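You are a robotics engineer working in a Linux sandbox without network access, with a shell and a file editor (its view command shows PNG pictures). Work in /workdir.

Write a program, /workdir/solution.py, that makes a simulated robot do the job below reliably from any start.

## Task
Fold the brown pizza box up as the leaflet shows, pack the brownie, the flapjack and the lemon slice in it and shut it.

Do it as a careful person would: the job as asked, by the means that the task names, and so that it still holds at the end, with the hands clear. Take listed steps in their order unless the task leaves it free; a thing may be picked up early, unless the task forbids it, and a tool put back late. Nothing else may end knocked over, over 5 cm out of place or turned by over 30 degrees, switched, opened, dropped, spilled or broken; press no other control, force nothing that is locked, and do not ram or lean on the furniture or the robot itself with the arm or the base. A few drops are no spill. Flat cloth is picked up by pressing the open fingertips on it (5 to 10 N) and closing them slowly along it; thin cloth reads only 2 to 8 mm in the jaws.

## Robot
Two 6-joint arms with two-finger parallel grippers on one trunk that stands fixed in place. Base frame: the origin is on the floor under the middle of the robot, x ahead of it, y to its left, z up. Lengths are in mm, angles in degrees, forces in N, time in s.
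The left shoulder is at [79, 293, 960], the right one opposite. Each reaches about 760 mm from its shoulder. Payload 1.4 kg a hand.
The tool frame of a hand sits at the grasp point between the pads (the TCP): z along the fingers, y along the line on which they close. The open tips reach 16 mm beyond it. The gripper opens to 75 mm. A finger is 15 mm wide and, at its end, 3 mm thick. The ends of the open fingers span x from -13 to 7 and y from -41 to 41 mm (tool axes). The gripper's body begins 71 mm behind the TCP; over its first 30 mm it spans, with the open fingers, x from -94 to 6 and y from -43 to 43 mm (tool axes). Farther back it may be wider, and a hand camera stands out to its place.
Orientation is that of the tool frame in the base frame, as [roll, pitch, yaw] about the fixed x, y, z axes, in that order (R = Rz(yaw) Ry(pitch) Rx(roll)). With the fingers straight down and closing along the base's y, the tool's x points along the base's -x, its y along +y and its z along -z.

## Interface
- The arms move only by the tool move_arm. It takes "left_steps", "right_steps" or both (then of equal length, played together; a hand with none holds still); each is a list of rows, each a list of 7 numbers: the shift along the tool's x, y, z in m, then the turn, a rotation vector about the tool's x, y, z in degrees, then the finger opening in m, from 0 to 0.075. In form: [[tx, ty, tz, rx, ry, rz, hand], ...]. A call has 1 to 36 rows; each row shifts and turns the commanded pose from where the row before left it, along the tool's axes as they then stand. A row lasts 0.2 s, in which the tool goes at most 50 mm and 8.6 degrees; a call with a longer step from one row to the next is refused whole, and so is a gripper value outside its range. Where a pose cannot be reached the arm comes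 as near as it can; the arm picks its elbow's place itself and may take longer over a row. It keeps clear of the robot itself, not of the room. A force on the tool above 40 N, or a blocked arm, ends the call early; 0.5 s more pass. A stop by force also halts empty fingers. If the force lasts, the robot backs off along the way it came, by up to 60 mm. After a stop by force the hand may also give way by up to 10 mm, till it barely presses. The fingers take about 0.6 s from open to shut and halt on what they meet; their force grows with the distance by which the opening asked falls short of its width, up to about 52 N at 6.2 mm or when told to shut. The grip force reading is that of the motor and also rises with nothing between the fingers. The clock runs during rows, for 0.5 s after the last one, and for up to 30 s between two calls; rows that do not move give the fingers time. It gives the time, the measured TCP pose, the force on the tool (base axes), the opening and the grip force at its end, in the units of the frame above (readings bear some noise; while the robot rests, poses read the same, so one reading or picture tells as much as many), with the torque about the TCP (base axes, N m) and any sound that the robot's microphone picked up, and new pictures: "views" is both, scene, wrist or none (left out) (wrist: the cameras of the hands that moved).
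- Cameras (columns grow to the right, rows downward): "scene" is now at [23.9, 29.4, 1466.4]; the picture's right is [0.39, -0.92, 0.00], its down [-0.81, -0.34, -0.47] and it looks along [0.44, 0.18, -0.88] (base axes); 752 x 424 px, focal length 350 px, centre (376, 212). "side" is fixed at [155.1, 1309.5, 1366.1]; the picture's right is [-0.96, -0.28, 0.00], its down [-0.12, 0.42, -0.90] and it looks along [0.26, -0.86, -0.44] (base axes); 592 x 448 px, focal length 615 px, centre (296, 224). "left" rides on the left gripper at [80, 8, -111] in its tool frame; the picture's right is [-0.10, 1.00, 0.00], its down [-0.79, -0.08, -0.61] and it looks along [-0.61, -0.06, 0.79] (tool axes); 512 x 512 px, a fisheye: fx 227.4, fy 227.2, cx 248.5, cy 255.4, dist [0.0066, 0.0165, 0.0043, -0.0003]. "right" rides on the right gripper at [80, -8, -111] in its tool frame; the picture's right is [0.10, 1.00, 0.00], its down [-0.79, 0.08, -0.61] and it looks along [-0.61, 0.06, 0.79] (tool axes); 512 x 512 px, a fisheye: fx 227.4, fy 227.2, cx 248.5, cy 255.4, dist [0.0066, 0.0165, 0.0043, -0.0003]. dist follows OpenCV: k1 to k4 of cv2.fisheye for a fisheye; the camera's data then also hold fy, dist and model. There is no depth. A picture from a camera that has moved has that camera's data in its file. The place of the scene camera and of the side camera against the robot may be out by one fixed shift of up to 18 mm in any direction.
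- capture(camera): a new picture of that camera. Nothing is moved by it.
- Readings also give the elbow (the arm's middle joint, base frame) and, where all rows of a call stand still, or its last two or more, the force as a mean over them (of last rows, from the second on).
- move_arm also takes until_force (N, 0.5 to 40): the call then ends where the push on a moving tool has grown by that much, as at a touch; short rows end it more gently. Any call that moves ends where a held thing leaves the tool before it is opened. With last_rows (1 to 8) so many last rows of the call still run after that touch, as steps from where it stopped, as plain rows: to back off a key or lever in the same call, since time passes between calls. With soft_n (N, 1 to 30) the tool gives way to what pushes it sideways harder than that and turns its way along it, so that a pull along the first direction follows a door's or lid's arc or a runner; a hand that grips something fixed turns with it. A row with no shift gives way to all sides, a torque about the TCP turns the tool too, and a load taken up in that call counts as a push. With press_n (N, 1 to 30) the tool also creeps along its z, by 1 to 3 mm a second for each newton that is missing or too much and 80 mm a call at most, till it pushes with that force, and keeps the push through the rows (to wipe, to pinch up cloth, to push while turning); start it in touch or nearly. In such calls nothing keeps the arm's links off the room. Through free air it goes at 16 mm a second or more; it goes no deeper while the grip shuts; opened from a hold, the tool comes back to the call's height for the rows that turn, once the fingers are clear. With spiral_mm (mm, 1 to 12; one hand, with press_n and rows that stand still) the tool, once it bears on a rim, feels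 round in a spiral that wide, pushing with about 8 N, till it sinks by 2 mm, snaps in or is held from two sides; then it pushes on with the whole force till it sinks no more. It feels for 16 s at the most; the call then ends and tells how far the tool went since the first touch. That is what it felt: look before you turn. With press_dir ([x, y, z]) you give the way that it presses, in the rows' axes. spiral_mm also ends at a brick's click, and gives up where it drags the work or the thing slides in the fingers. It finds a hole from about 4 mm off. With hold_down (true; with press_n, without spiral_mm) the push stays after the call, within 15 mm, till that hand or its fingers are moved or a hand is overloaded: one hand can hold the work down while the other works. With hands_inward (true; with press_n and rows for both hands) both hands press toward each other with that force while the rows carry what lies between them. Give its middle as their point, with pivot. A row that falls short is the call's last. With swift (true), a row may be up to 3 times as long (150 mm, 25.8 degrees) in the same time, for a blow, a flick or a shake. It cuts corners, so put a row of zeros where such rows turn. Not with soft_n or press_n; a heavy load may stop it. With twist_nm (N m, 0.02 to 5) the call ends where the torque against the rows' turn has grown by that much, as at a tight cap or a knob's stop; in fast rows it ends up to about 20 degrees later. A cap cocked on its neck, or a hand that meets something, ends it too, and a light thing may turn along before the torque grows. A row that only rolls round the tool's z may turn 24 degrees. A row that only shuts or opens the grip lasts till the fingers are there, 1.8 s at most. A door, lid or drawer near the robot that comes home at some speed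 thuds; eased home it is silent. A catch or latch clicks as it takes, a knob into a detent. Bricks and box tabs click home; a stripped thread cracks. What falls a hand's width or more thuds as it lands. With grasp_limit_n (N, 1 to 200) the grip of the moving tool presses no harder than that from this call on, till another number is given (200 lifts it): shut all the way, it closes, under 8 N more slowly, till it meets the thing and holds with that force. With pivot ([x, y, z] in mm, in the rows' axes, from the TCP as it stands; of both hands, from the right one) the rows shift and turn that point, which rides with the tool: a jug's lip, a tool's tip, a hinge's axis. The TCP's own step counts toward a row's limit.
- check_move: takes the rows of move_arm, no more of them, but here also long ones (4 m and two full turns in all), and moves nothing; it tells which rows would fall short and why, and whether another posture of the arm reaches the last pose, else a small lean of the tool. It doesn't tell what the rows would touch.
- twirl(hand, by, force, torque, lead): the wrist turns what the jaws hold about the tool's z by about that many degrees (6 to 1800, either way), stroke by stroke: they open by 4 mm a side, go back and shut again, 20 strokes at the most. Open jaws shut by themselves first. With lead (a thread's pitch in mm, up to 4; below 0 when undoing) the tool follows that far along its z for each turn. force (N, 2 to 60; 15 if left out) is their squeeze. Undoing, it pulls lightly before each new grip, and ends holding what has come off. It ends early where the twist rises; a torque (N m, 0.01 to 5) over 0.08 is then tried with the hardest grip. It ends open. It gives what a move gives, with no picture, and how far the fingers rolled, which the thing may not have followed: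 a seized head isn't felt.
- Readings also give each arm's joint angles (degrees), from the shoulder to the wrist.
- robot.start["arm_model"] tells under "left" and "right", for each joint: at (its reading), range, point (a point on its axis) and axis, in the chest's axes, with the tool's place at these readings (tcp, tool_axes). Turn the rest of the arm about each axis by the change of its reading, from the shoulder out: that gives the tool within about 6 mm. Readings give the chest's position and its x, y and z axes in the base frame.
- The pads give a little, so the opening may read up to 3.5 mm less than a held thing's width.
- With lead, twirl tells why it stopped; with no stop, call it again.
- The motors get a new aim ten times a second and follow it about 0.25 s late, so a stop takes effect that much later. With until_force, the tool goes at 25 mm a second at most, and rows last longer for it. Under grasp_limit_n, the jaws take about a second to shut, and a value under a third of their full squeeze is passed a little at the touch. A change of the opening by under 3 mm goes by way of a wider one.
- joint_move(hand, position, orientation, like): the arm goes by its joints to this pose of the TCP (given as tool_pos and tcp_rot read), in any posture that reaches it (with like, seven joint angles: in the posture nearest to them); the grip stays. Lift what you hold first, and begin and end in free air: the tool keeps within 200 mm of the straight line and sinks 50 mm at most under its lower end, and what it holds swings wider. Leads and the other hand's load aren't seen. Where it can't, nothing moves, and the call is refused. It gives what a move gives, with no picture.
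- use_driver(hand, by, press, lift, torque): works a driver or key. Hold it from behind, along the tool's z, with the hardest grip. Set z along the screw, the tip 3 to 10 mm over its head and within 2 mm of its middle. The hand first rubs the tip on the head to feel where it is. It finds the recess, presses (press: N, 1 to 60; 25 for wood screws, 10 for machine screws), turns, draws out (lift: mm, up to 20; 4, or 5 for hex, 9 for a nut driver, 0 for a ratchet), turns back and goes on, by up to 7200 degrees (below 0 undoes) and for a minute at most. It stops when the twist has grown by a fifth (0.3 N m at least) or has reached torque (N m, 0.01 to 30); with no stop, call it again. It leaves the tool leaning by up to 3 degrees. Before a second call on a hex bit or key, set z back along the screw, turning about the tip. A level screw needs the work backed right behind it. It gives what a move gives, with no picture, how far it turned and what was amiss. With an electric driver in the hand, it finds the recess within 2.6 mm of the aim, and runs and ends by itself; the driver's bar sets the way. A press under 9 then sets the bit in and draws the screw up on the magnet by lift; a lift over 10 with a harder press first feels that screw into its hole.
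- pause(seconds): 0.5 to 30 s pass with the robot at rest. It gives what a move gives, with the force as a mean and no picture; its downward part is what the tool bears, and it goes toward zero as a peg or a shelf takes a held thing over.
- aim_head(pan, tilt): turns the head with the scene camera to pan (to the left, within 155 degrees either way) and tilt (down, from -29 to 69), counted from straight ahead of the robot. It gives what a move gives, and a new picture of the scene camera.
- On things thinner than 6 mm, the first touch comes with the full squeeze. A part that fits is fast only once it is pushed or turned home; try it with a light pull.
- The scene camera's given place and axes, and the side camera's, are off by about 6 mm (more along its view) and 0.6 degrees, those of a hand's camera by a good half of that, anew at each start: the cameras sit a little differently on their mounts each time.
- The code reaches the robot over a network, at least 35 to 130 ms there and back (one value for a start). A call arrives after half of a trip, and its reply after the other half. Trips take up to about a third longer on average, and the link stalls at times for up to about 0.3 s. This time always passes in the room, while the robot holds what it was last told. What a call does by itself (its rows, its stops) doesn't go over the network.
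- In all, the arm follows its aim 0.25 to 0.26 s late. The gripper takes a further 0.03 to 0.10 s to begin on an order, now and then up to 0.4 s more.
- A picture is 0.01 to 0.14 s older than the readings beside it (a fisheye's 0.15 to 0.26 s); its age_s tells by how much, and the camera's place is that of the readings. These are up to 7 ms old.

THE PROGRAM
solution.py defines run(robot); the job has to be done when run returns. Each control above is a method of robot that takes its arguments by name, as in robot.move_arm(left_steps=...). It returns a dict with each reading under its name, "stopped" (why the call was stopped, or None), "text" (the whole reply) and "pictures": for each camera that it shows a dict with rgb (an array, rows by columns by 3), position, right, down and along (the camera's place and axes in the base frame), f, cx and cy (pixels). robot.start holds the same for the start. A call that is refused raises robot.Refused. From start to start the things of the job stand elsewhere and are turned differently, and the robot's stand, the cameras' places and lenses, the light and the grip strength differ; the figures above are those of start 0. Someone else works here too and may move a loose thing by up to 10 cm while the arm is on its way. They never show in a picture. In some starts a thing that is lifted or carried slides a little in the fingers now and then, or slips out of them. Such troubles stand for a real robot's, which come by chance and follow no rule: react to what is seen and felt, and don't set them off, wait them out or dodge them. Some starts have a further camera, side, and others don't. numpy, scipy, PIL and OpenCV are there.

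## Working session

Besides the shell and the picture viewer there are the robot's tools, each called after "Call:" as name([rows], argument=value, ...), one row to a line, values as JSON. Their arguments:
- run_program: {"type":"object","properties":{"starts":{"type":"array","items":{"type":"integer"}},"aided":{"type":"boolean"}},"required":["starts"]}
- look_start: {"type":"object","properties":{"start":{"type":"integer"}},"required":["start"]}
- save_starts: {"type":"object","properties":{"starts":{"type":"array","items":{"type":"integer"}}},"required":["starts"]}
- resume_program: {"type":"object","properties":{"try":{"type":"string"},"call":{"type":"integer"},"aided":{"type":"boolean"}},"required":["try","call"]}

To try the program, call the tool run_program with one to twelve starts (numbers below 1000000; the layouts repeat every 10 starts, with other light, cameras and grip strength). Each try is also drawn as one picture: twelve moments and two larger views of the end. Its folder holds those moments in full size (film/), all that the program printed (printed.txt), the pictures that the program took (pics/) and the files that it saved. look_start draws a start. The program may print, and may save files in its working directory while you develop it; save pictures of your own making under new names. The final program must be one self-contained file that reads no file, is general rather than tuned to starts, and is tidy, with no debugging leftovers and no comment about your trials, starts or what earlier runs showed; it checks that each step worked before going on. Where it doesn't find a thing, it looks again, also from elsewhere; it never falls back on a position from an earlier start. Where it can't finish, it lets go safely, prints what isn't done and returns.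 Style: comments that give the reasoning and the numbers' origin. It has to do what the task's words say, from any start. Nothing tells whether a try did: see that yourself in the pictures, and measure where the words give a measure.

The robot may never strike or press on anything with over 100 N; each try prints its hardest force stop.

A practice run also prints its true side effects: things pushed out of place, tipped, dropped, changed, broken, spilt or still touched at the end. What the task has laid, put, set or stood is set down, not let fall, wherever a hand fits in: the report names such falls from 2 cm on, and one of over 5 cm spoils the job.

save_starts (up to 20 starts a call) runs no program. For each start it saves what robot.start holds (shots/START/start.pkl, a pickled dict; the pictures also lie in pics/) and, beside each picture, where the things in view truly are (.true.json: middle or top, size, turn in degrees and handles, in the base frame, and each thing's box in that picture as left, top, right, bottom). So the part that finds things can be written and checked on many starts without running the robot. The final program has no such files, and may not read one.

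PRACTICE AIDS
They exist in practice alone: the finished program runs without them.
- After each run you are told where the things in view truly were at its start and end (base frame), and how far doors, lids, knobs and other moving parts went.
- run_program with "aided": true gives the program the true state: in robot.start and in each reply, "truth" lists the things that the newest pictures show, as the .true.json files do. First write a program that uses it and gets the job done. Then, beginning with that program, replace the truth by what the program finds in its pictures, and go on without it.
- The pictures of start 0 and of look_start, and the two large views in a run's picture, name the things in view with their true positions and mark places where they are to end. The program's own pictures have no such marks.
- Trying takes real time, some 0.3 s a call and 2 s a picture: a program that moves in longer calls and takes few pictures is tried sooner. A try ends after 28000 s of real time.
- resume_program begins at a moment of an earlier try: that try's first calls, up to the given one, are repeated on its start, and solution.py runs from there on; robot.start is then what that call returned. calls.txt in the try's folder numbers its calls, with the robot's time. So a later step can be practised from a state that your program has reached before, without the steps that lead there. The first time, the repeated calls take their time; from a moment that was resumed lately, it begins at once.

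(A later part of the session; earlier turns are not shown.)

View /workdir/tmp/scenes.png

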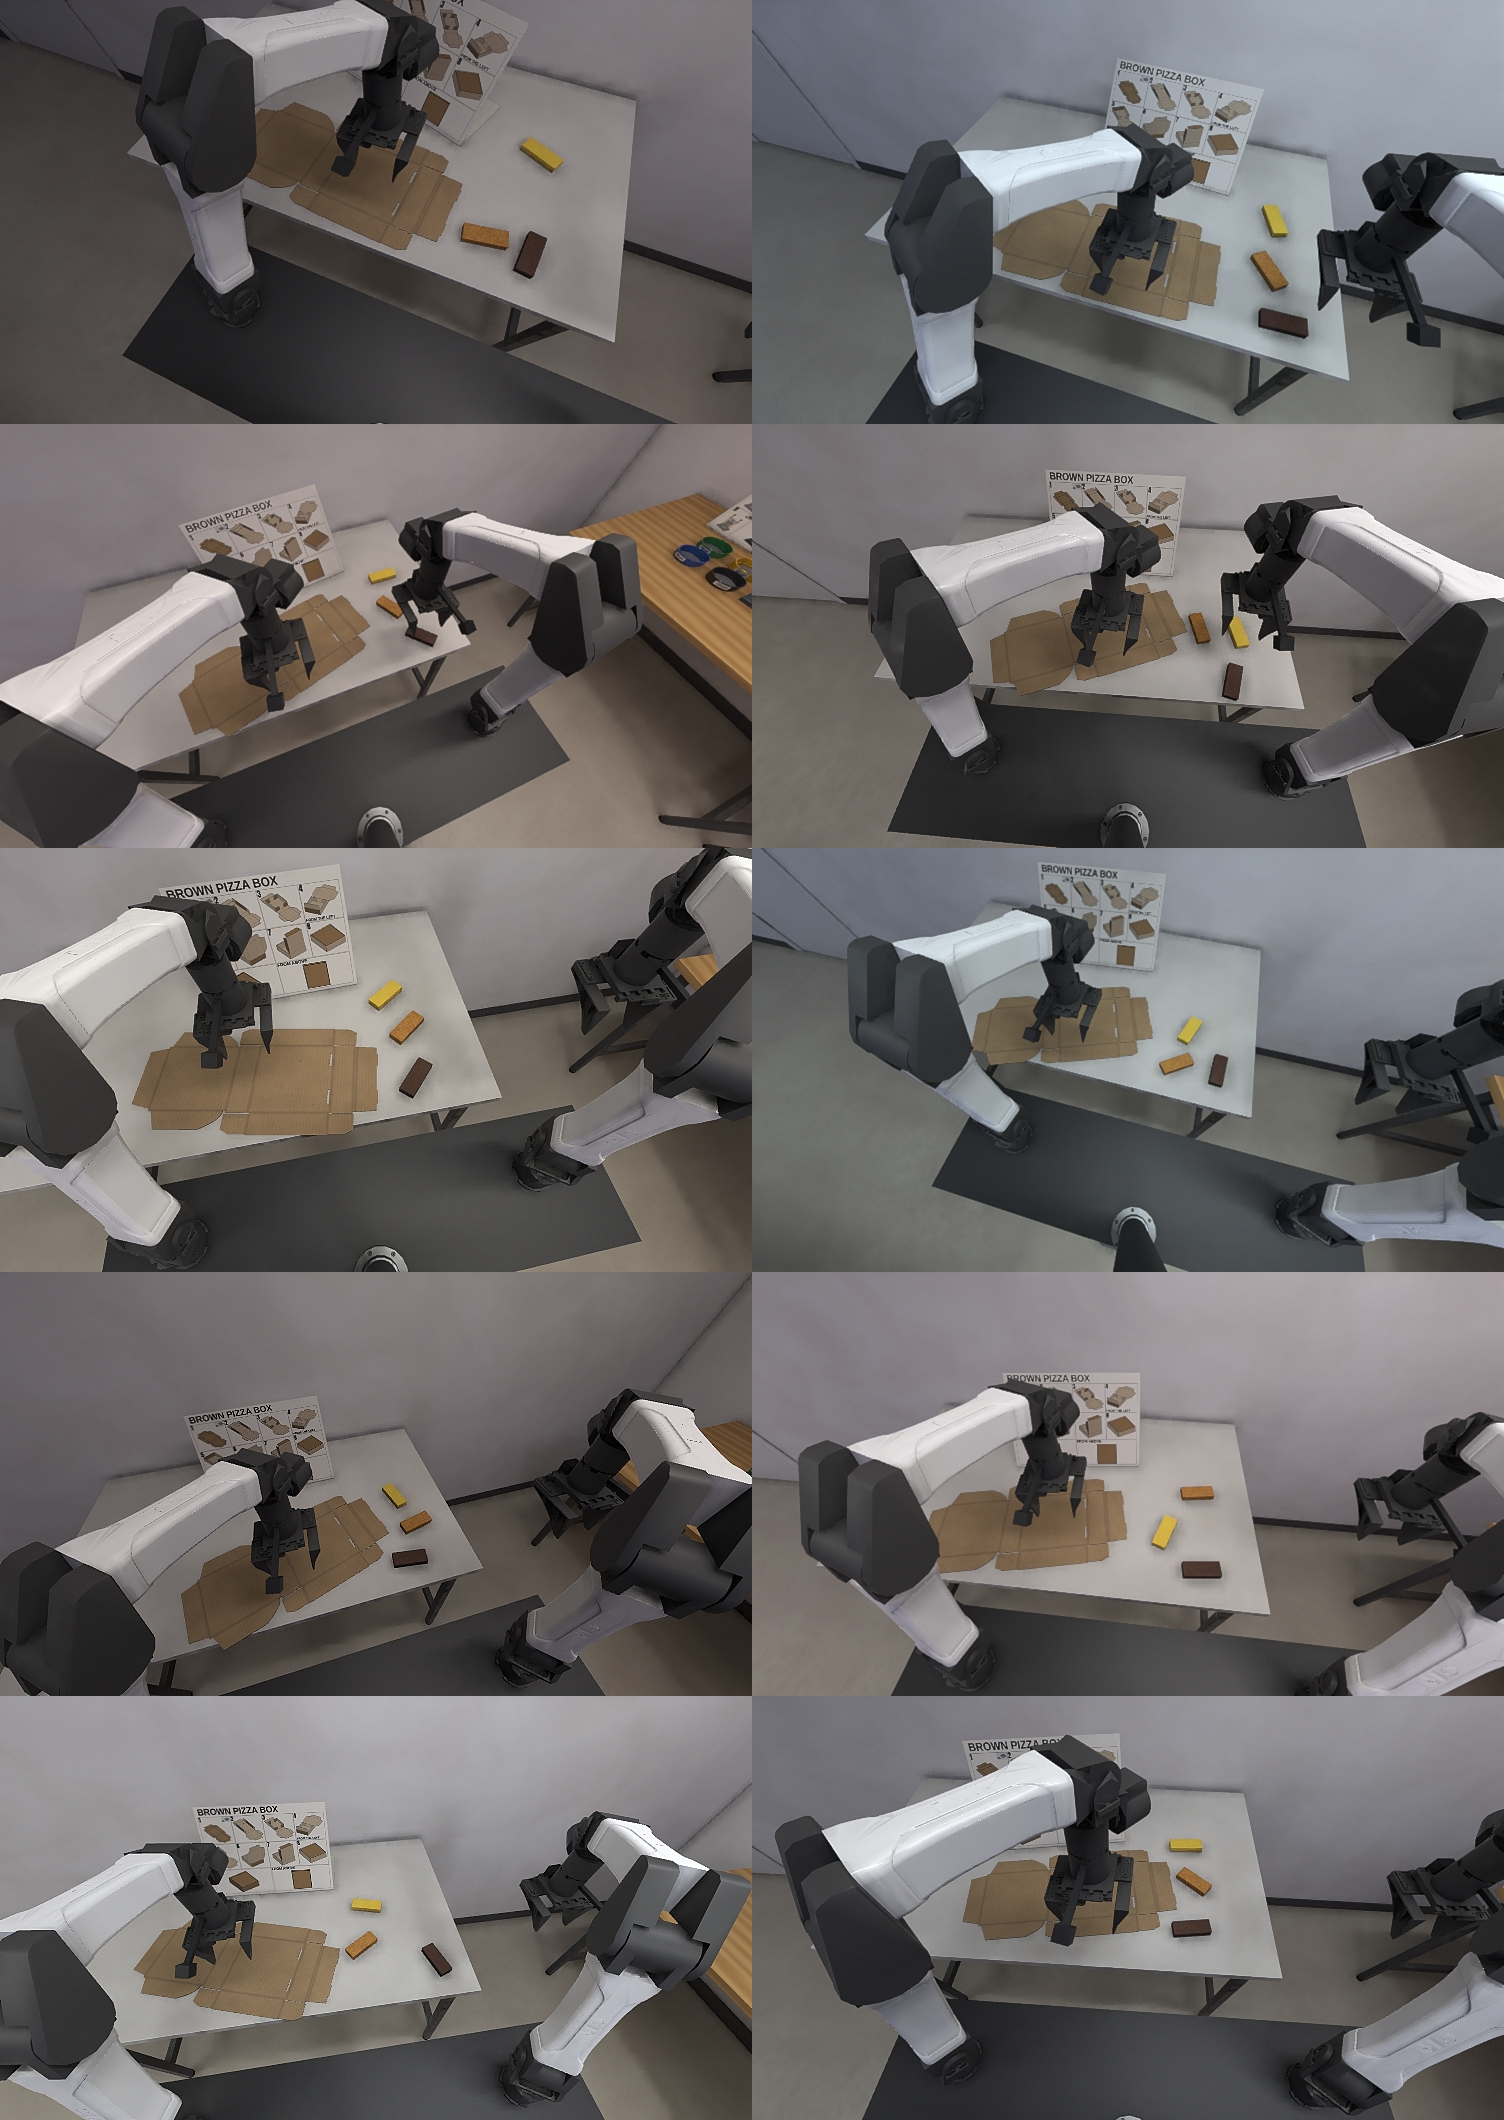

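View /workdir/tmp/side0.png

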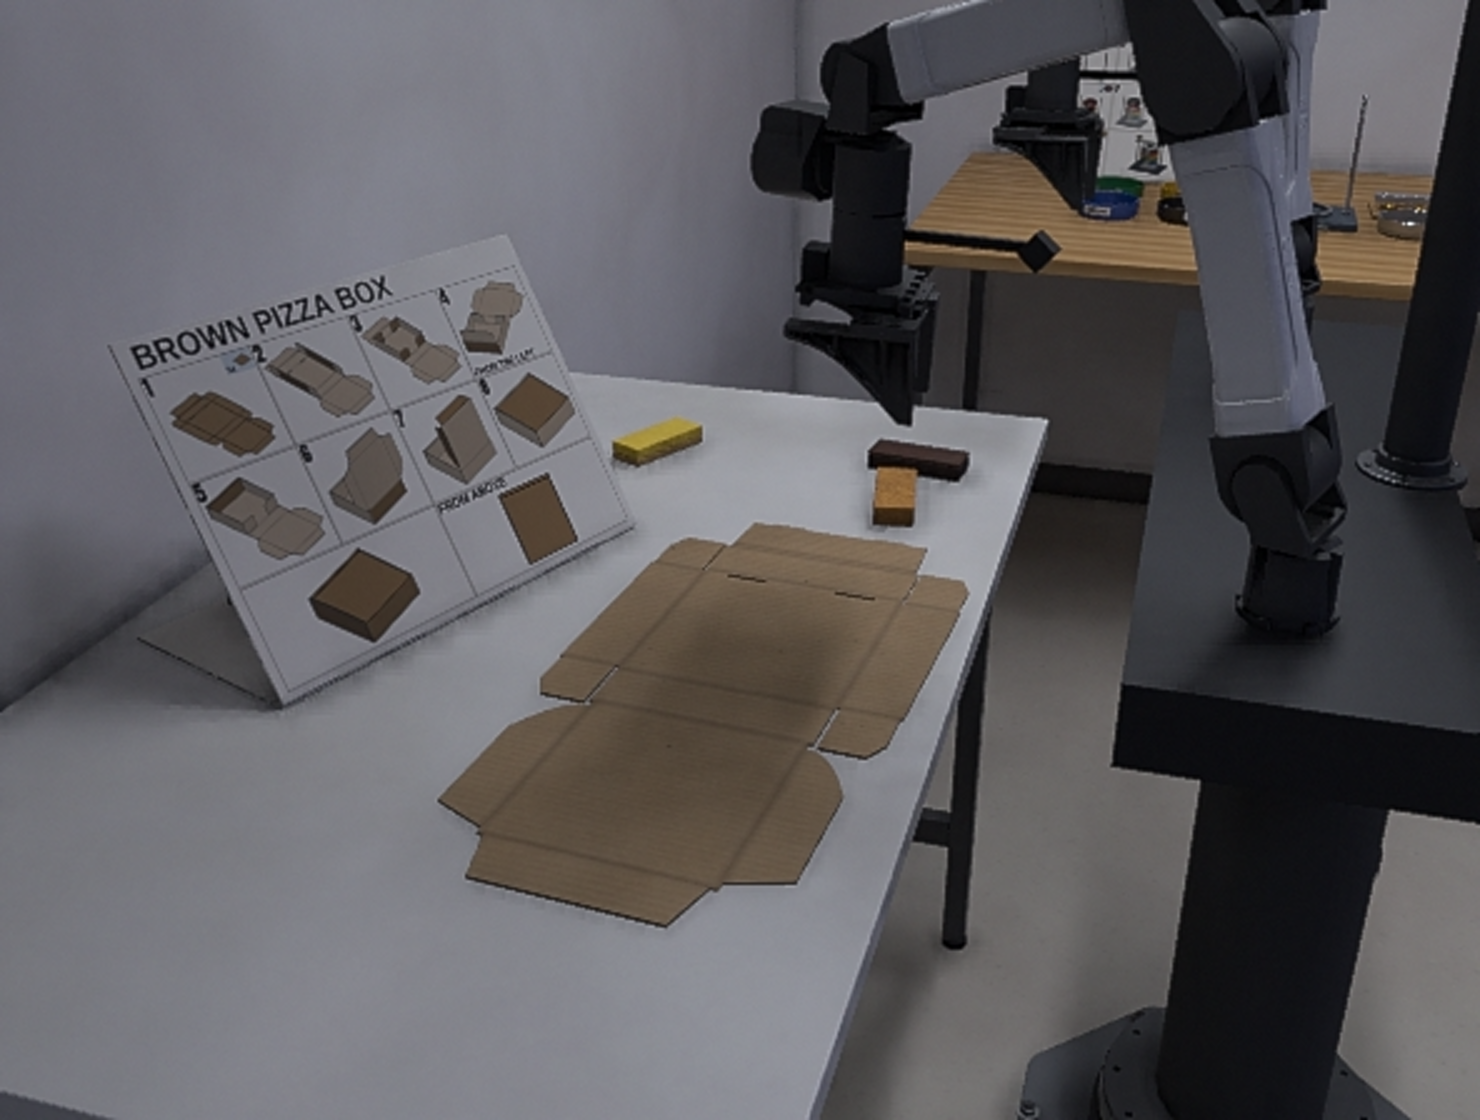

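```bash
cd /workdir; mkdir -p dev; cat > solution.py <<'EOF'
import numpy as np, json, pickle
from scipy.spatial.transform import Rotation as Rot
def rpy(r): return Rot.from_euler('xyz', r, degrees=True).as_matrix()
def frame(z, x):
    z=np.array(z,float); z/=np.linalg.norm(z); x=np.array(x,float); x-=z*(x@z); x/=np.linalg.norm(x)
    return np.c_[x,np.cross(z,x),z]
class B:
    def __init__(s, robot):
        s.r=robot; s.last=robot.start
        s.cmd={h:(np.array(s.last[h+'_tool_pos']), rpy(s.last[h+'_tcp_rot'])) for h in ('left','right')}
    def go(s,h,p,R,g=0.075,views='none',v=40,**k):
        p0,R0=s.cmd[h]; p=np.array(p,float)
        rv=Rot.from_matrix(R0.T@R).as_rotvec()
        n=int(max(1,np.ceil(np.linalg.norm(p-p0)/v),np.ceil(np.degrees(np.linalg.norm(rv))/8)))
        rows=[]
        for i in range(n):
            Ri=R0@Rot.from_rotvec(rv*i/n).as_matrix()
            rows.append(list(Ri.T@(p-p0)/n/1000)+list(np.degrees(rv)/n)+[g])
        rows+= [[0]*6+[g]]*2
        s.last=s.r.move_arm(**{h+'_steps':rows},views=views,**k)
        s.cmd[h]=(p,R)
        print('CMD',h,p,Rot.from_matrix(R).as_euler('xyz',degrees=True)); print(s.last['text'])
        return s.last
def run(robot):
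    b=B(robot)
    print(json.dumps(robot.start.get('truth')))
    D=frame([0,0,-1],[-1,0,0])
    b.go('left',[300,450,1000],D)
    r=robot.aim_head(pan=20,tilt=40); print(r['text']); print(json.dumps(r.get('truth')))
    r=robot.aim_head(pan=20,tilt=55)
    # camera looks along tool [-.61,0,.79]; tilt fingers forward
    for t,p in [(20,[560,230,900]),(20,[620,230,900]),(20,[620,330,900]),(20,[620,130,900]),(20,[610,230,830])]:
        a=np.radians(t)
        b.go('left',p,frame([np.sin(a),0,-np.cos(a)],[-1,0,0]),views='both')
    b.go('left',[450,230,950],D)
    b.go('left',[450,230,900],frame([-.5,0,-.87],[-1,0,0]),views='both')
    b.go('left',[450,430,900],frame([-.5,0,-.87],[-1,0,0]),views='both')
    b.go('left',[450,80,900],frame([-.5,0,-.87],[-1,0,0]),views='both')
    print(json.dumps(b.last.get('truth')))
EOF
```

```text
(no output)
```

Call:
run_program(starts=[0], aided=true)

```text
start 0: the program ran to its end; ended at 20 s after 12 calls; force stops 0; side effects: none; picture: runs/002_start0/film.png
truly, at the start (base frame, mm): brown pizza box middle [458.0, 228.0, 741.0], turned -4.0 degrees; brownie middle [405.0, -169.0, 750.0], turned -7.0 degrees; brown pizza box inside top [458.0, 230.0, 743.0], turned -4.0 degrees; flapjack middle [408.0, -67.0, 750.0], turned -80.0 degrees; lemon slice middle [685.0, -142.0, 750.0], turned 64.0 degrees; brown pizza box left side middle [340.0, 236.0, 741.0], turned to 0.0 degrees (shut 90.0, open 0.0); brown pizza box left front ear middle [332.0, 114.0, 741.0], turned to -0.0 degrees (shut 90.0, open 0.0); brown pizza box front wall middle [450.0, 105.0, 741.0], turned to -0.0 degrees (shut 90.0, open 0.0); brown pizza box wall top middle [448.0, 75.0, 741.0], turned to -0.0 degrees (shut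 90.0, open 0.0); brown pizza box inner wall middle [446.0, 46.0, 741.0], turned to -0.0 degrees (shut 90.0, open 0.0); brown pizza box left back ear middle [348.0, 358.0, 741.0], turned to 0.0 degrees (shut 90.0, open 0.0); brown pizza box back wall middle [466.0, 351.0, 741.0], turned to -0.0 degrees (shut 90.0, open 0.0); brown pizza box right side middle [576.0, 220.0, 741.0], turned to 0.0 degrees (shut 90.0, open 0.0); brown pizza box right front ear middle [567.0, 98.0, 741.0], turned to -0.0 degrees (shut 90.0, open 0.0); brown pizza box right back ear middle [584.0, 342.0, 741.0], turned to 0.0 degrees (shut 90.0, open 0.0); brown pizza box left lid wing middle [367.0, 480.0, 741.0], turned to 0.0 degrees (shut 90.0, open 0.0)
truly, at the end (base frame, mm): brown pizza box middle [458.0, 228.0, 741.0], turned -4.0 degrees; brownie middle [405.0, -169.0, 750.0], turned -7.0 degrees; brown pizza box inside top [458.0, 230.0, 743.0], turned -4.0 degrees; flapjack middle [408.0, -67.0, 750.0], turned -80.0 degrees; lemon slice middle [685.0, -142.0, 750.0], turned 64.0 degrees; brown pizza box front wall middle [450.0, 105.0, 741.0], turned to -0.0 degrees (shut 90.0, open 0.0); brown pizza box left side middle [340.0, 236.0, 741.0], turned to 0.0 degrees (shut 90.0, open 0.0); brown pizza box wall top middle [448.0, 75.0, 741.0], turned to -0.0 degrees (shut 90.0, open 0.0); brown pizza box left front ear middle [332.0, 114.0, 741.0], turned to -0.0 degrees (shut 90.0, open 0.0); brown pizza box inner wall middle [446.0, 46.0, 741.0], turned to -0.0 degrees (shut 90.0, open 0.0); brown pizza box right side middle [576.0, 220.0, 741.0], turned to 0.0 degrees (shut 90.0, open 0.0); brown pizza box right front ear middle [567.0, 98.0, 741.0], turned to -0.0 degrees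 (shut 90.0, open 0.0); brown pizza box back wall middle [466.0, 351.0, 741.0], turned to -0.0 degrees (shut 90.0, open 0.0); brown pizza box left back ear middle [348.0, 358.0, 741.0], turned to 0.0 degrees (shut 90.0, open 0.0); brown pizza box right back ear middle [584.0, 342.0, 741.0], turned to 0.0 degrees (shut 90.0, open 0.0); brown pizza box lid middle [474.0, 469.0, 741.0], turned to 0.0 degrees (shut 90.0, open 0.0)
truly, parts that move: brown pizza box left side turns from 90 (shut) to 0 (open) degrees: 0 at the start, 0 to 0 on the way, 0 at the end; brown pizza box left front ear turns from 90 (shut) to 0 (open) degrees: -0 at the start, -0 to -0 on the way, -0 at the end; brown pizza box front wall turns from 90 (shut) to 0 (open) degrees: -0 at the start, -0 to -0 on the way, -0 at the end; brown pizza box wall top turns from 90 (shut) to 0 (open) degrees: -0 at the start, -0 to -0 on the way, -0 at the end; brown pizza box inner wall turns from 90 (shut) to 0 (open) degrees: -0 at the start, -0 to -0 on the way, -0 at the end; brown pizza box left back ear turns from 90 (shut) to 0 (open) degrees: 0 at the start, 0 to 0 on the way, 0 at the end; brown pizza box back wall turns from 90 (shut) to 0 (open) degrees: -0 at the start, -0 to -0 on the way, -0 at the end; brown pizza box right side turns from 90 (shut) to 0 (open) degrees: 0 at the start, 0 to 0 on the way, 0 at the end
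408.0, -67.0, 750.0], "size": [100.0, 40.0, 21.0], "yaw": -80.0, "tilt": 0, "foot_top_z": [740.0, 761.0]}, {"name": "lemon slice", "centre": [685.0, -142.0, 750.0], "size": [100.0, 40.0, 21.0], "yaw": 64.0, "tilt": 0, "foot_top_z": [740.0, 761.0]}, {"name": "brown pizza box front wall", "centre": [450.0, 105.0, 741.0], "moves": "turns", "axis": [-1.0, 0.07, 0.0], "pivot": [451.0, 132.0, 741.0], "now": -0.0, "shut_open": [90.0, 0.0]}, {"name": "brown pizza box left side", "centre": [340.0, 236.0, 741.0], "moves": "turns", "axis": [0.07, 1.0, 0.0], "pivot": [367.0, 234.0, 741.0], "now": 0.0, "shut_open": [90.0, 0.0]}, {"name": "brown pizza box wall top", "centre": [448.0, 75.0, 741.0], "moves": "turns", "axis": [-1.0, 0.07, 0.0], "pivot": [448.0, 79.0, 741.0], "now": -0.0, "shut_open": [90.0, 0.0]}, {"name": "brown pizza box left front ear", "centre": [332.0, 114.0, 741.0], "handles": [[341.0, 91.0, 741.0]], "moves": "turns", "axis": [-1.0, 0.07, 0.0], "pivot": [333.0, 143.0, 741.0], "now": -0.0, "shut_open": [90.0, 0.0]}, {"name": "brown pizza box inner wall", "centre": [446.0, 46.0, 741.0], "handles": [[444.0, 28.0, 741.0]], "moves": "turns", "axis": [-1.0, 0.07, 0.0], "pivot": [447.0, 72.0, 741.0], "now": -0.0, "shut_open": [90.0, 0.0]}, {"name": "brown pizza box right side", "centre": [576.0, 220.0, 741.0], "moves": "turns", "axis": [-0.07, -1.0, 0.0], "pivot": [549.0, 222.0, 741.0], "now": 0.0, "shut_open": [90.0, 0.0]}, {"name": "brown pizza box right front ear", "centre": [567.0, 98.0, 741.0], "handles": [[562.0, 76.0, 741.0]], "moves": "turns", "axis": [-1.0, 0.07, 0.0], "pivot": [570.0, 127.0, 741.0], "now": -0.0, "shut_open": [90.0, 0.0]}, {"name": "brown pizza box back wall", "centre": [466.0, 351.0, 741.0], "moves": "turns", "axis": [1.0, -0.07, 0.0], "pivot":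 [464.0, 325.0, 741.0], "now": -0.0, "shut_open": [90.0, 0.0]}, {"name": "brown pizza box left back ear", "centre": [348.0, 358.0, 741.0], "handles": [[360.0, 380.0, 741.0]], "moves": "turns", "axis": [1.0, -0.07, 0.0], "pivot": [346.0, 329.0, 741.0], "now": 0.0, "shut_open": [90.0, 0.0]}, {"name": "brown pizza box right back ear", "centre": [584.0, 342.0, 741.0], "handles": [[581.0, 365.0, 741.0]], "moves": "turns", "axis": [1.0, -0.07, 0.0], "pivot": [583.0, 313.0, 741.0], "now": 0.0, "shut_open": [90.0, 0.0]}, {"name": "brown pizza box lid", "centre": [474.0, 469.0, 741.0], "moves": "turns", "axis": [1.0, -0.07, 0.0], "pivot": [468.0, 377.0, 741.0], "now": 0.0, "shut_open": [90.0, 0.0]}]
```

```bash
cd /workdir/runs/002_start0; ls . pics film; cat calls.txt | cut -c1-200; grep -v '^\[' printed.txt | grep -v right_ | grep -v chest | cut -c1-250
```

```text
.:
calls.txt
film
film.png
pics
printed.txt
solution.py

film:
00_0s.png
01_4s.png
02_5s.png
03_8s.png
04_9s.png
05_11s.png
06_12s.png
07_14s.png
08_17s.png
09_18s.png
10_20s.png
11_20s.png

pics:
000_left.json
000_left.png
000_right.json
000_right.png
000_scene.json
000_scene.png
000_side.json
000_side.png
002_scene.json
002_scene.png
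003_scene.json
003_scene.png
004_left.json
004_left.png
004_scene.json
004_scene.png
005_left.json
005_left.png
005_scene.json
005_scene.png
006_left.json
006_left.png
006_scene.json
006_scene.png
007_left.json
007_left.png
007_scene.json
007_scene.png
008_left.json
008_left.png
008_scene.json
008_scene.png
010_left.json
010_left.png
010_scene.json
010_scene.png
011_left.json
011_left.png
011_scene.json
011_scene.png
012_left.json
012_left.png
012_scene.json
012_scene.png
1 2.6 s move_arm
2 3.9 s aim_head
3 5.2 s aim_head
4 7.9 s move_arm
5 9.1 s move_arm
6 10.7 s move_arm
7 11.9 s move_arm
8 13.7 s move_arm
9 15.8 s move_arm
10 16.8 s move_arm
11 17.8 s move_arm
12 19.6 s move_arm
CMD left [ 300.  450. 1000.] [180.   0. 180.]
time_s: 2.6
left_tool_pos: [298.3, 450.6, 999.4]
left_tcp_rot: [179.4, 0.0, -179.5]
left_contact_force: [-4.5, -2.3, -4.0]
left_mean force: [-3.51, -2.07, -2.29]
left_torque: [0.05, -0.04, 0.07]
left_finger_gap: 75.1
left_grasp_force: 0.0
left_joint angles: [-27.8, 10.4, 0.0, 88.9, 80.5, 90.5, -27.3]
left_elbow: [119.0, 333.5, 1221.1]
left joints allow a turn about the tool's z of: [90.0, -150.0]
head pan, tilt: [22.8, 61.8]
time_s: 3.9
left_tool_pos: [298.4, 450.7, 999.5]
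left_tcp_rot: [179.4, 0.0, -179.6]
left_contact_force: [-3.4, -1.6, -3.1]
left_torque: [0.07, -0.03, 0.05]
left_finger_gap: 75.1
left_grasp_force: 0.1
left_joint angles: [-27.8, 10.4, 0.0, 88.8, 80.5, 90.5, -27.4]
left_elbow: [119.0, 333.5, 1221.1]
head pan, tilt: [20.0, 40.0]
CMD left [560. 230. 900.] [180.  20. 180.]
time_s: 7.9
left_tool_pos: [553.3, 230.4, 906.0]
left_tcp_rot: [-179.5, 19.6, 179.3]
left_contact_force: [-6.9, 0.7, -1.7]
left_mean force: [-7.44, 0.73, -1.36]
left_torque: [-0.01, 0.02, -0.06]
left_finger_gap: 75.1
left_grasp_force: 0.1
left_joint angles: [8.1, 45.1, 0.0, 58.6, 56.9, 92.0, 7.0]
left_elbow: [264.9, 269.1, 1147.0]
left joints allow a turn about the tool's z of: [130.0, -110.0]
head pan, tilt: [20.0, 54.9]
CMD left [620. 230. 900.] [180.  20. 180.]
time_s: 9.1
left_tool_pos: [603.7, 226.0, 912.9]
left_tcp_rot: [-179.2, 22.1, 179.7]
left_contact_force: [-1.9, -0.2, -0.1]
left_torque: [-0.09, -0.05, -0.01]
left_finger_gap: 75.1
left_grasp_force: 0.1
left_joint angles: [7.8, 66.7, 0.0, 16.8, 74.5, 92.0, 7.0]
left_elbow: [319.9, 265.6, 1064.1]
left hand out of reach, approached as far as the arm can: row 2 (row 2: the arm can't take that pose from this posture; short by 20.0 mm and 0.0 degrees)
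left joints allow a turn about the tool's z of: [130.0, -110.0]
head pan, tilt: [20.0, 54.9]
CMD left [620. 330. 900.] [180.  20. 180.]
time_s: 10.7
left_tool_pos: [596.1, 334.1, 885.0]
left_tcp_rot: [179.8, 17.6, -179.3]
left_contact_force: [2.1, 0.3, -1.0]
left_mean force: [4.47, 0.08, -0.63]
left_torque: [0.03, 0.06, 0.04]
left_finger_gap: 75.1
left_grasp_force: 0.0
left_joint angles: [-3.6, 66.0, 0.0, 24.1, 72.3, 89.3, -2.9]
left_elbow: [321.0, 317.8, 1067.7]
left joints allow a turn about the tool's z of: [110.0, -120.0]
head pan, tilt: [20.0, 54.9]
CMD left [620. 130. 900.] [180.  20. 180.]
time_s: 11.9
left_tool_pos: [600.2, 214.2, 904.7]
left_tcp_rot: [-179.1, 21.1, 178.4]
left_contact_force: [-3.6, 0.3, 0.3]
left_torque: [-0.07, -0.07, -0.06]
left_finger_gap: 75.1
left_grasp_force: 0.0
left_joint angles: [9.1, 66.6, 0.0, 18.7, 73.7, 91.8, 7.0]
left_elbow: [318.1, 259.0, 1064.1]
left hand out of reach, approached as far as the arm can: row 3 (row 3: the arm can't take that pose from this posture; short by 10.0 mm and 0.0 degrees)
left joints allow a turn about the tool's z of: [30.0, -20.0]
head pan, tilt: [20.0, 54.9]
CMD left [610. 230. 830.] [180.  20. 180.]
time_s: 13.7
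left_tool_pos: [579.5, 321.3, 821.3]
left_tcp_rot: [179.5, 18.0, -179.5]
left_contact_force: [-5.1, -0.5, -0.8]
left_mean force: [-1.38, -0.03, -0.23]
left_torque: [0.04, 0.04, 0.07]
left_finger_gap: 75.1
left_grasp_force: 0.1
left_joint angles: [-2.2, 56.1, 0.0, 57.6, 48.2, 89.9, -1.6]
left_elbow: [300.1, 309.2, 1107.5]
left joints allow a turn about the tool's z of: [120.0, -120.0]
head pan, tilt: [20.0, 54.9]
CMD left [450. 230. 950.] [180.   0. 180.]
time_s: 15.8
left_tool_pos: [435.3, 316.6, 944.3]
left_tcp_rot: [-180.0, 0.1, 180.0]
left_contact_force: [5.4, 0.0, 2.1]
left_mean force: [5.58, -0.26, 1.32]
left_torque: [0.01, -0.01, 0.04]
left_finger_gap: 75.1
left_grasp_force: 0.1
left_joint angles: [-2.3, 33.8, 0.0, 68.7, 77.4, 90.0, -2.3]
left_elbow: [226.8, 305.5, 1180.5]
left joints allow a turn about the tool's z of: [120.0, -120.0]
head pan, tilt: [20.0, 54.9]
CMD left [450. 230. 900.] [180.         -29.88652694 180.        ]
time_s: 16.8
left_tool_pos: [430.0, 316.6, 931.2]
left_tcp_rot: [-179.7, -8.9, -180.0]
left_contact_force: [-7.2, 0.6, -2.3]
left_torque: [-0.05, -0.05, -0.01]
left_finger_gap: 75.1
left_grasp_force: 0.1
left_joint angles: [-2.3, 42.6, 0.0, 59.5, 86.8, 90.1, -2.2]
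left_elbow: [260.2, 308.7, 1151.2]
left hand out of reach, approached as far as the arm can: row 2 (row 2: joint 4 at its end (1 is at the shoulder); short by 8.0 mm and 5.0 degrees)
left joints allow a turn about the tool's z of: [120.0, -120.0]
head pan, tilt: [20.0, 54.9]
CMD left [450. 430. 900.] [180.         -29.88652694 180.        ]
time_s: 17.8
left_tool_pos: [426.7, 380.2, 933.7]
left_tcp_rot: [179.9, -8.5, -178.7]
left_contact_force: [-7.9, -1.1, -1.5]
left_torque: [-0.01, -0.01, 0.05]
left_finger_gap: 75.1
left_grasp_force: 0.0
left_joint angles: [-10.6, 43.4, 0.0, 57.4, 87.6, 91.5, -9.2]
left_elbow: [256.6, 336.7, 1152.5]
left hand out of reach, approached as far as the arm can: row 2 (row 2: joint 4 at its end (1 is at the shoulder); short by 20.0 mm and 0.0 degrees)
left joints allow a turn about the tool's z of: [110.0, -130.0]
head pan, tilt: [20.0, 54.9]
CMD left [450.  80. 900.] [180.         -29.88652694 180.        ]
time_s: 19.6
left_tool_pos: [425.1, 187.2, 932.1]
left_tcp_rot: [179.8, -7.9, 179.2]
left_contact_force: [-5.5, 1.3, -1.7]
left_torque: [0.02, -0.04, -0.04]
left_finger_gap: 75.1
left_grasp_force: 0.1
left_joint angles: [14.8, 44.3, 0.0, 56.0, 87.4, 88.2, 13.9]
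left_elbow: [259.3, 250.5, 1148.3]
left hand out of reach, approached as far as the arm can: row 6 (row 6: joint 4 at its end (1 is at the shoulder); short by 40.0 mm and 0.0 degrees)
left joints allow a turn about the tool's z of: [130.0, -100.0]
head pan, tilt: [20.0, 54.9]
```

View /workdir/runs/002_start0/film.png

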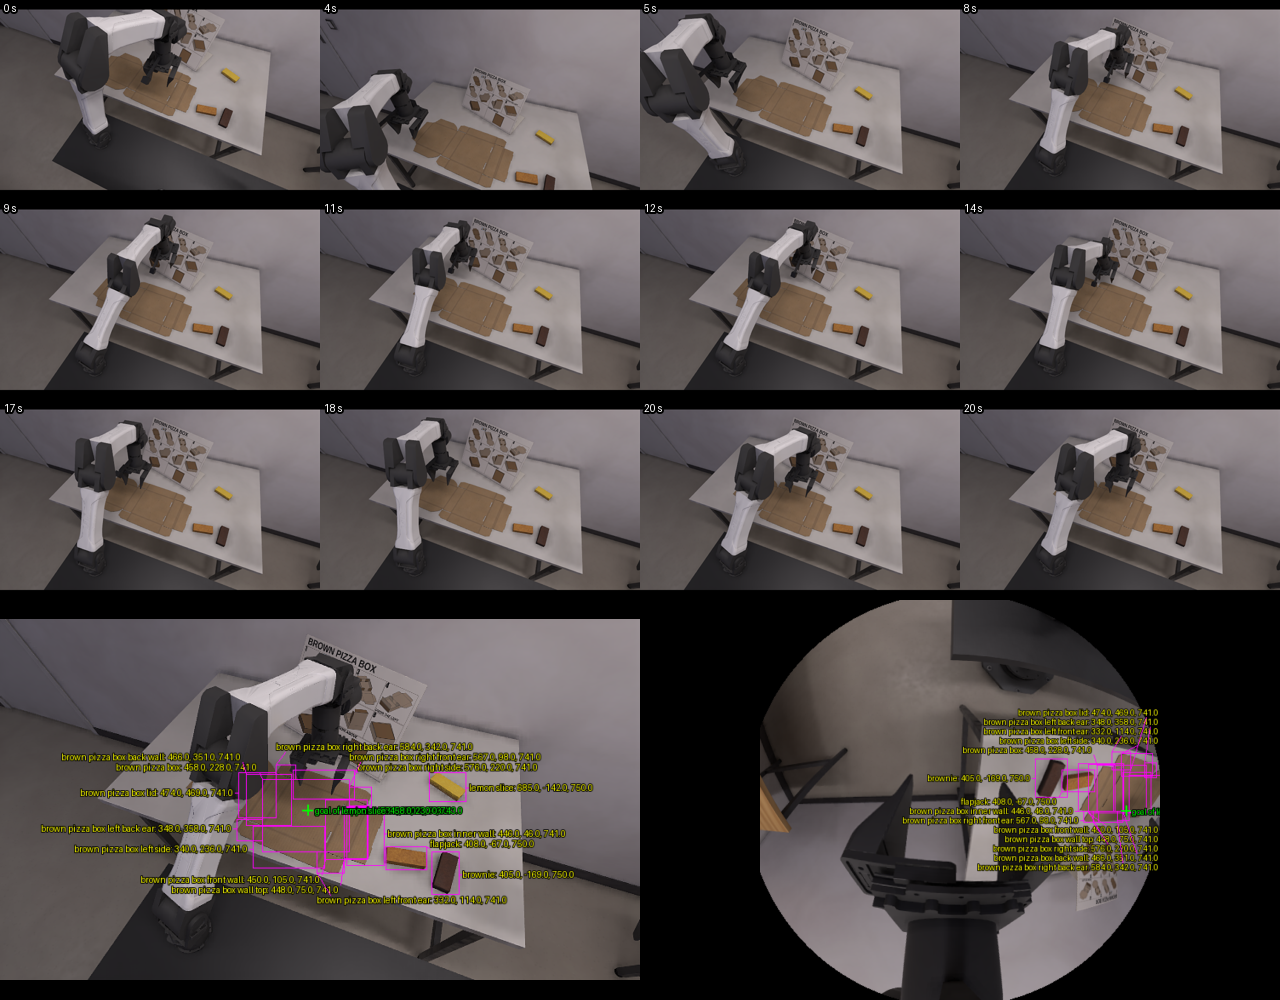

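```bash
cd /workdir/runs/002_start0; python3 -c "
import cv2, numpy as np
ims=[cv2.imread(f'pics/{i:03d}_left.png')[::-1,::-1] for i in (4,5,6,7,8,10,11,12)]
ims.append(ims[0]*0)
cv2.imwrite('/workdir/tmp/a.png',np.vstack([np.hstack(ims[i:i+3]) for i in (0,3,6)]))
"
```

```text
(no output)
```

View /workdir/tmp/a.png

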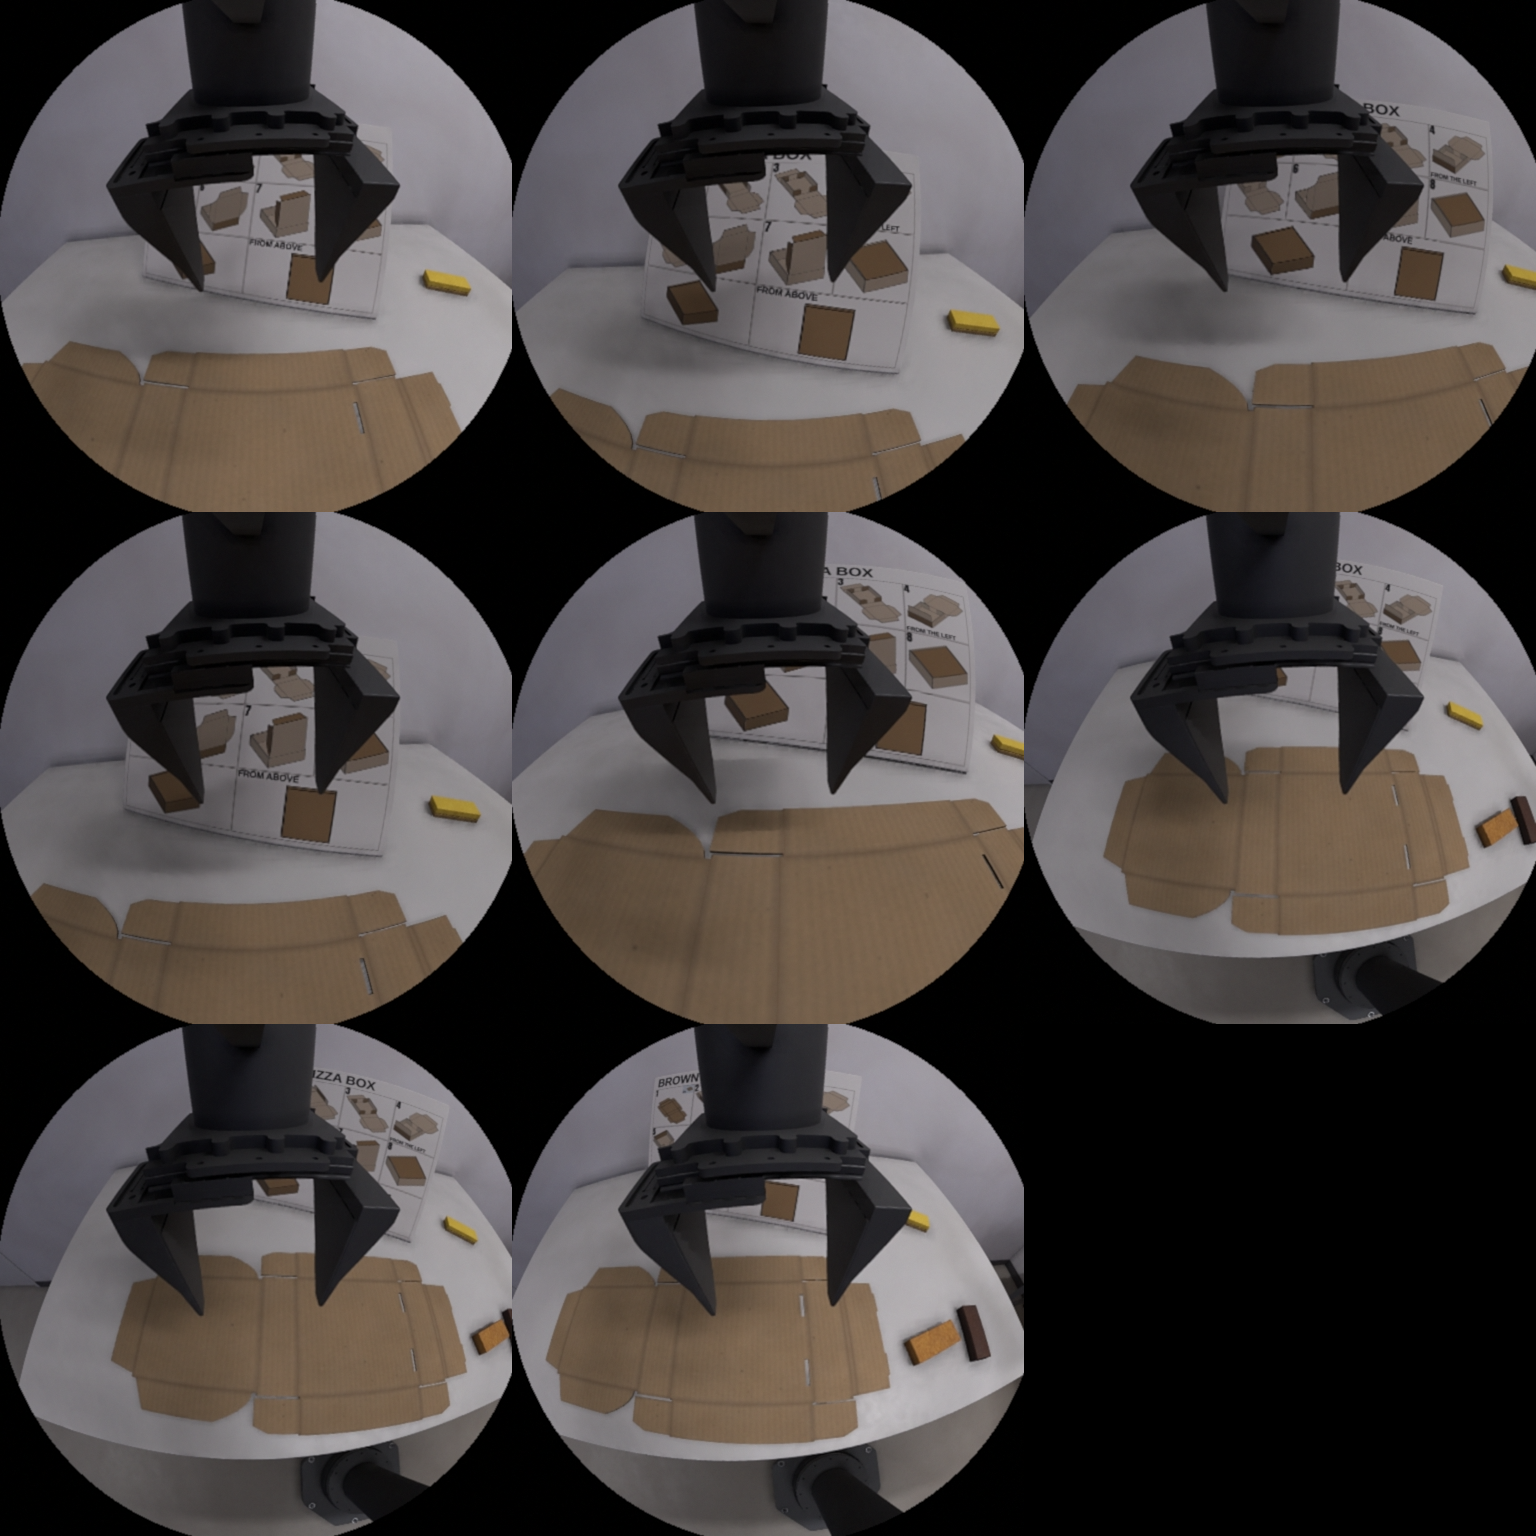

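```bash
cd /workdir; cat > dev/kin0.py <<'EOF'
import pickle, numpy as np
from scipy.spatial.transform import Rotation as Rot
np.set_printoptions(precision=2,suppress=True,linewidth=200)
for s in (0,1,2):
  d=pickle.load(open(f'/workdir/shots/{s}/start.pkl','rb'))
  for h in ('left','right'):
    m=d['arm_model'][h]
    P=np.array(m['point']);A=np.array(m['axis']);tcp=np.array(m['tcp']);R=np.array(m['tool_axes']).T
    # undo to zero
    for i in range(7):
        if np.linalg.norm(A[i])<.5: continue
        Q=Rot.from_rotvec(-A[i]/np.linalg.norm(A[i])*np.radians(m['at'][i])).as_matrix()
        P[i+1:]=(P[i+1:]-P[i])@Q.T+P[i]; A[i+1:]=A[i+1:]@Q.T; tcp=Q@(tcp-P[i])+P[i]; R=Q@R
    print(h);print(np.c_[P,A]);print(tcp);print(R)
  break
EOF
python3 dev/kin0.py; grep '^\[' runs/002_start0/printed.txt | sed -n 2p | python3 -c "
import json,sys
for t in json.loads(sys.stdin.read()): print(t)"
```

```text
left
[[ 60.   300.   -40.9    0.     0.    -1.  ]
 [ 79.99 300.01   0.    -0.     1.     0.  ]
 [ 79.99 300.01   0.     0.     0.     0.  ]
 [ 80.01 299.94 263.96  -0.     1.     0.  ]
 [ 19.95 299.98 508.92  -0.     1.     0.  ]
 [-19.52 299.97 582.96  -1.    -0.    -0.  ]
 [ 19.91 264.72 583.02  -0.     1.    -0.  ]]
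[ 63.95 133.66 582.98]
[[ 1. -0.  0.]
 [ 0.  0. -1.]
 [ 0.  1.  0.]]
right
[[  60.   -300.    -40.9     0.      0.      1.  ]
 [  79.99 -299.98    0.      0.      1.      0.  ]
 [  79.99 -299.98    0.      0.      0.      0.  ]
 [  80.01 -299.98  264.02    0.      1.      0.  ]
 [  20.01 -299.93  509.03    0.      1.      0.  ]
 [ -19.42 -300.01  583.04    1.     -0.      0.  ]
 [  20.04 -264.72  583.01    0.      1.     -0.  ]]
[  64.08 -133.78  583.07]
[[ 1.  0.  0.]
 [-0. -0.  1.]
 [ 0. -1. -0.]]
{'name': 'brown pizza box', 'centre': [458.0, 228.0, 741.0], 'size': [183.0, 193.0, 3.0], 'yaw': -4.0, 'tilt': 0, 'foot_top_z': [740.0, 743.0]}
{'name': 'brownie', 'centre': [405.0, -169.0, 750.0], 'size': [100.0, 40.0, 21.0], 'yaw': -7.0, 'tilt': 0, 'foot_top_z': [740.0, 761.0]}
{'name': 'brown pizza box inside', 'top': [458.0, 230.0, 743.0], 'size': [156.0, 156.0], 'yaw': -4.0}
{'name': 'flapjack', 'centre': [408.0, -67.0, 750.0], 'size': [100.0, 40.0, 21.0], 'yaw': -80.0, 'tilt': 0, 'foot_top_z': [740.0, 761.0]}
{'name': 'lemon slice', 'centre': [685.0, -142.0, 750.0], 'size': [100.0, 40.0, 21.0], 'yaw': 64.0, 'tilt': 0, 'foot_top_z': [740.0, 761.0]}
{'name': 'brown pizza box left lid wing', 'centre': [367.0, 480.0, 741.0], 'handles': [[352.0, 493.0, 741.0]], 'moves': 'turns', 'axis': [0.07, 1.0, 0.0], 'pivot': [387.0, 475.0, 741.0], 'now': 0.0, 'shut_open': [90.0, 0.0]}
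{'name': 'brown pizza box left back ear', 'centre': [348.0, 358.0, 741.0], 'handles': [[360.0, 380.0, 741.0]], 'moves': 'turns', 'axis': [1.0, -0.07, 0.0], 'pivot': [346.0, 329.0, 741.0], 'now': 0.0, 'shut_open': [90.0, 0.0]}
{'name': 'brown pizza box lid', 'centre': [474.0, 469.0, 741.0], 'moves': 'turns', 'axis': [1.0, -0.07, 0.0], 'pivot': [468.0, 377.0, 741.0], 'now': 0.0, 'shut_open': [90.0, 0.0]}
{'name': 'brown pizza box back wall', 'centre': [466.0, 351.0, 741.0], 'moves': 'turns', 'axis': [1.0, -0.07, 0.0], 'pivot': [464.0, 325.0, 741.0], 'now': -0.0, 'shut_open': [90.0, 0.0]}
{'name': 'brown pizza box left side', 'centre': [340.0, 236.0, 741.0], 'moves': 'turns', 'axis': [0.07, 1.0, 0.0], 'pivot': [367.0, 234.0, 741.0], 'now': 0.0, 'shut_open': [90.0, 0.0]}
{'name': 'brown pizza box lid flap', 'centre': [482.0, 582.0, 741.0], 'handles': [[483.0, 597.0, 741.0]], 'moves': 'turns', 'axis': [1.0, -0.07, 0.0], 'pivot': [480.0, 560.0, 741.0], 'now': 0.0, 'shut_open': [90.0, 0.0]}
{'name': 'brown pizza box right lid wing', 'centre': [582.0, 465.0, 741.0], 'handles': [[599.0, 476.0, 741.0]], 'moves': 'turns', 'axis': [-0.07, -1.0, 0.0], 'pivot': [561.0, 463.0, 741.0], 'now': 0.0, 'shut_open': [90.0, 0.0]}
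{'name': 'brown pizza box right back ear', 'centre': [584.0, 342.0, 741.0], 'handles': [[581.0, 365.0, 741.0]], 'moves': 'turns', 'axis': [1.0, -0.07, 0.0], 'pivot': [583.0, 313.0, 741.0], 'now': 0.0, 'shut_open': [90.0, 0.0]}
{'name': 'brown pizza box left front ear', 'centre': [332.0, 114.0, 741.0], 'handles': [[341.0, 91.0, 741.0]], 'moves': 'turns', 'axis': [-1.0, 0.07, 0.0], 'pivot': [333.0, 143.0, 741.0], 'now': -0.0, 'shut_open': [90.0, 0.0]}
{'name': 'brown pizza box right side', 'centre': [576.0, 220.0, 741.0], 'moves': 'turns', 'axis': [-0.07, -1.0, 0.0], 'pivot': [549.0, 222.0, 741.0], 'now': 0.0, 'shut_open': [90.0, 0.0]}
```

```bash
cd /workdir; cat > dev/util.py <<'EOF'
import json, numpy as np, cv2, pickle, glob
np.set_printoptions(precision=2,suppress=True,linewidth=200)
def load(p):
    p=p[:-4] if p.endswith('.png') else p
    c=json.load(open(p+'.json')); c['rgb']=cv2.imread(p+'.png')[:,:,::-1].copy()
    for k in ('position','right','down','along'): c[k]=np.array(c[k],float)
    return c
def proj(c,P):
    P=np.asarray(P,float); d=P-c['position']
    x,y,z=d@c['right'],d@c['down'],d@c['along']
    if 'dist' in c:
        r=np.hypot(x,y)+1e-9; t=np.arctan2(r,z); k=c['dist']; t2=t*t
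        s=t*(1+t2*(k[0]+t2*(k[1]+t2*(k[2]+t2*k[3]))))/r
        return np.stack([c['cx']+c['f']*x*s,c['cy']+c['fy']*y*s],-1)
    return np.stack([c['cx']+c['f']*x/z,c['cy']+c['f']*y/z],-1)
def ray(c,u,v):
    x=(u-c['cx'])/c['f']; y=(v-c['cy'])/c.get('fy',c['f'])
    if 'dist' in c:
        rd=np.hypot(x,y)+1e-9; t=rd;k=c['dist']
        for _ in range(20): t2=t*t; t=rd/(1+t2*(k[0]+t2*(k[1]+t2*(k[2]+t2*k[3]))))
        d=np.sin(t)*(x*c['right']+y*c['down'])/rd+np.cos(t)*c['along']
    else: d=x*c['right']+y*c['down']+c['along']
    return d/np.linalg.norm(d)
def onz(c,u,v,z):
    d=ray(c,u,v); return c['position']+d*(z-c['position'][2])/d[2]
def plane(c,o,ex,ey,nx,ny):
    i,j=np.meshgrid(np.arange(nx),np.arange(ny))
    uv=proj(c,np.asarray(o)+i[...,None]*np.asarray(ex)+j[...,None]*np.asarray(ey)).astype(np.float32)
    return cv2.remap(c['rgb'],uv[...,0],uv[...,1],cv2.INTER_CUBIC)
def save(n,im): cv2.imwrite('/workdir/tmp/'+n+'.png',np.ascontiguousarray(im[:,:,::-1]))
def grid(ims,n):
    ims=list(ims)
    while len(ims)%n: ims.append(ims[0]*0)
    return np.vstack([np.hstack(ims[i:i+n]) for i in range(0,len(ims),n)])
EOF
cd dev; python3 -c "
from util import *
c=load('../shots/0/pics/000_side')
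for u,v in [(280,707),(633,528),(138,638),(1047,420),(820,1119),(0,712)]: print(onz(c,u/2.5,v/2.5,740))
s=load('../runs/002_start0/pics/003_scene')
im=plane(s,[1000,900,743],[0,-1,0],[-1,0,0],1500,850)
save('a',im)
"
```

```text
[792.53 422.22 740.  ]
[643.73  28.01 740.  ]
[968.55 357.46 740.  ]
[ 289.17 -388.75  740.  ]
[287.29 712.78 740.  ]
[996.97 490.54 740.  ]
```

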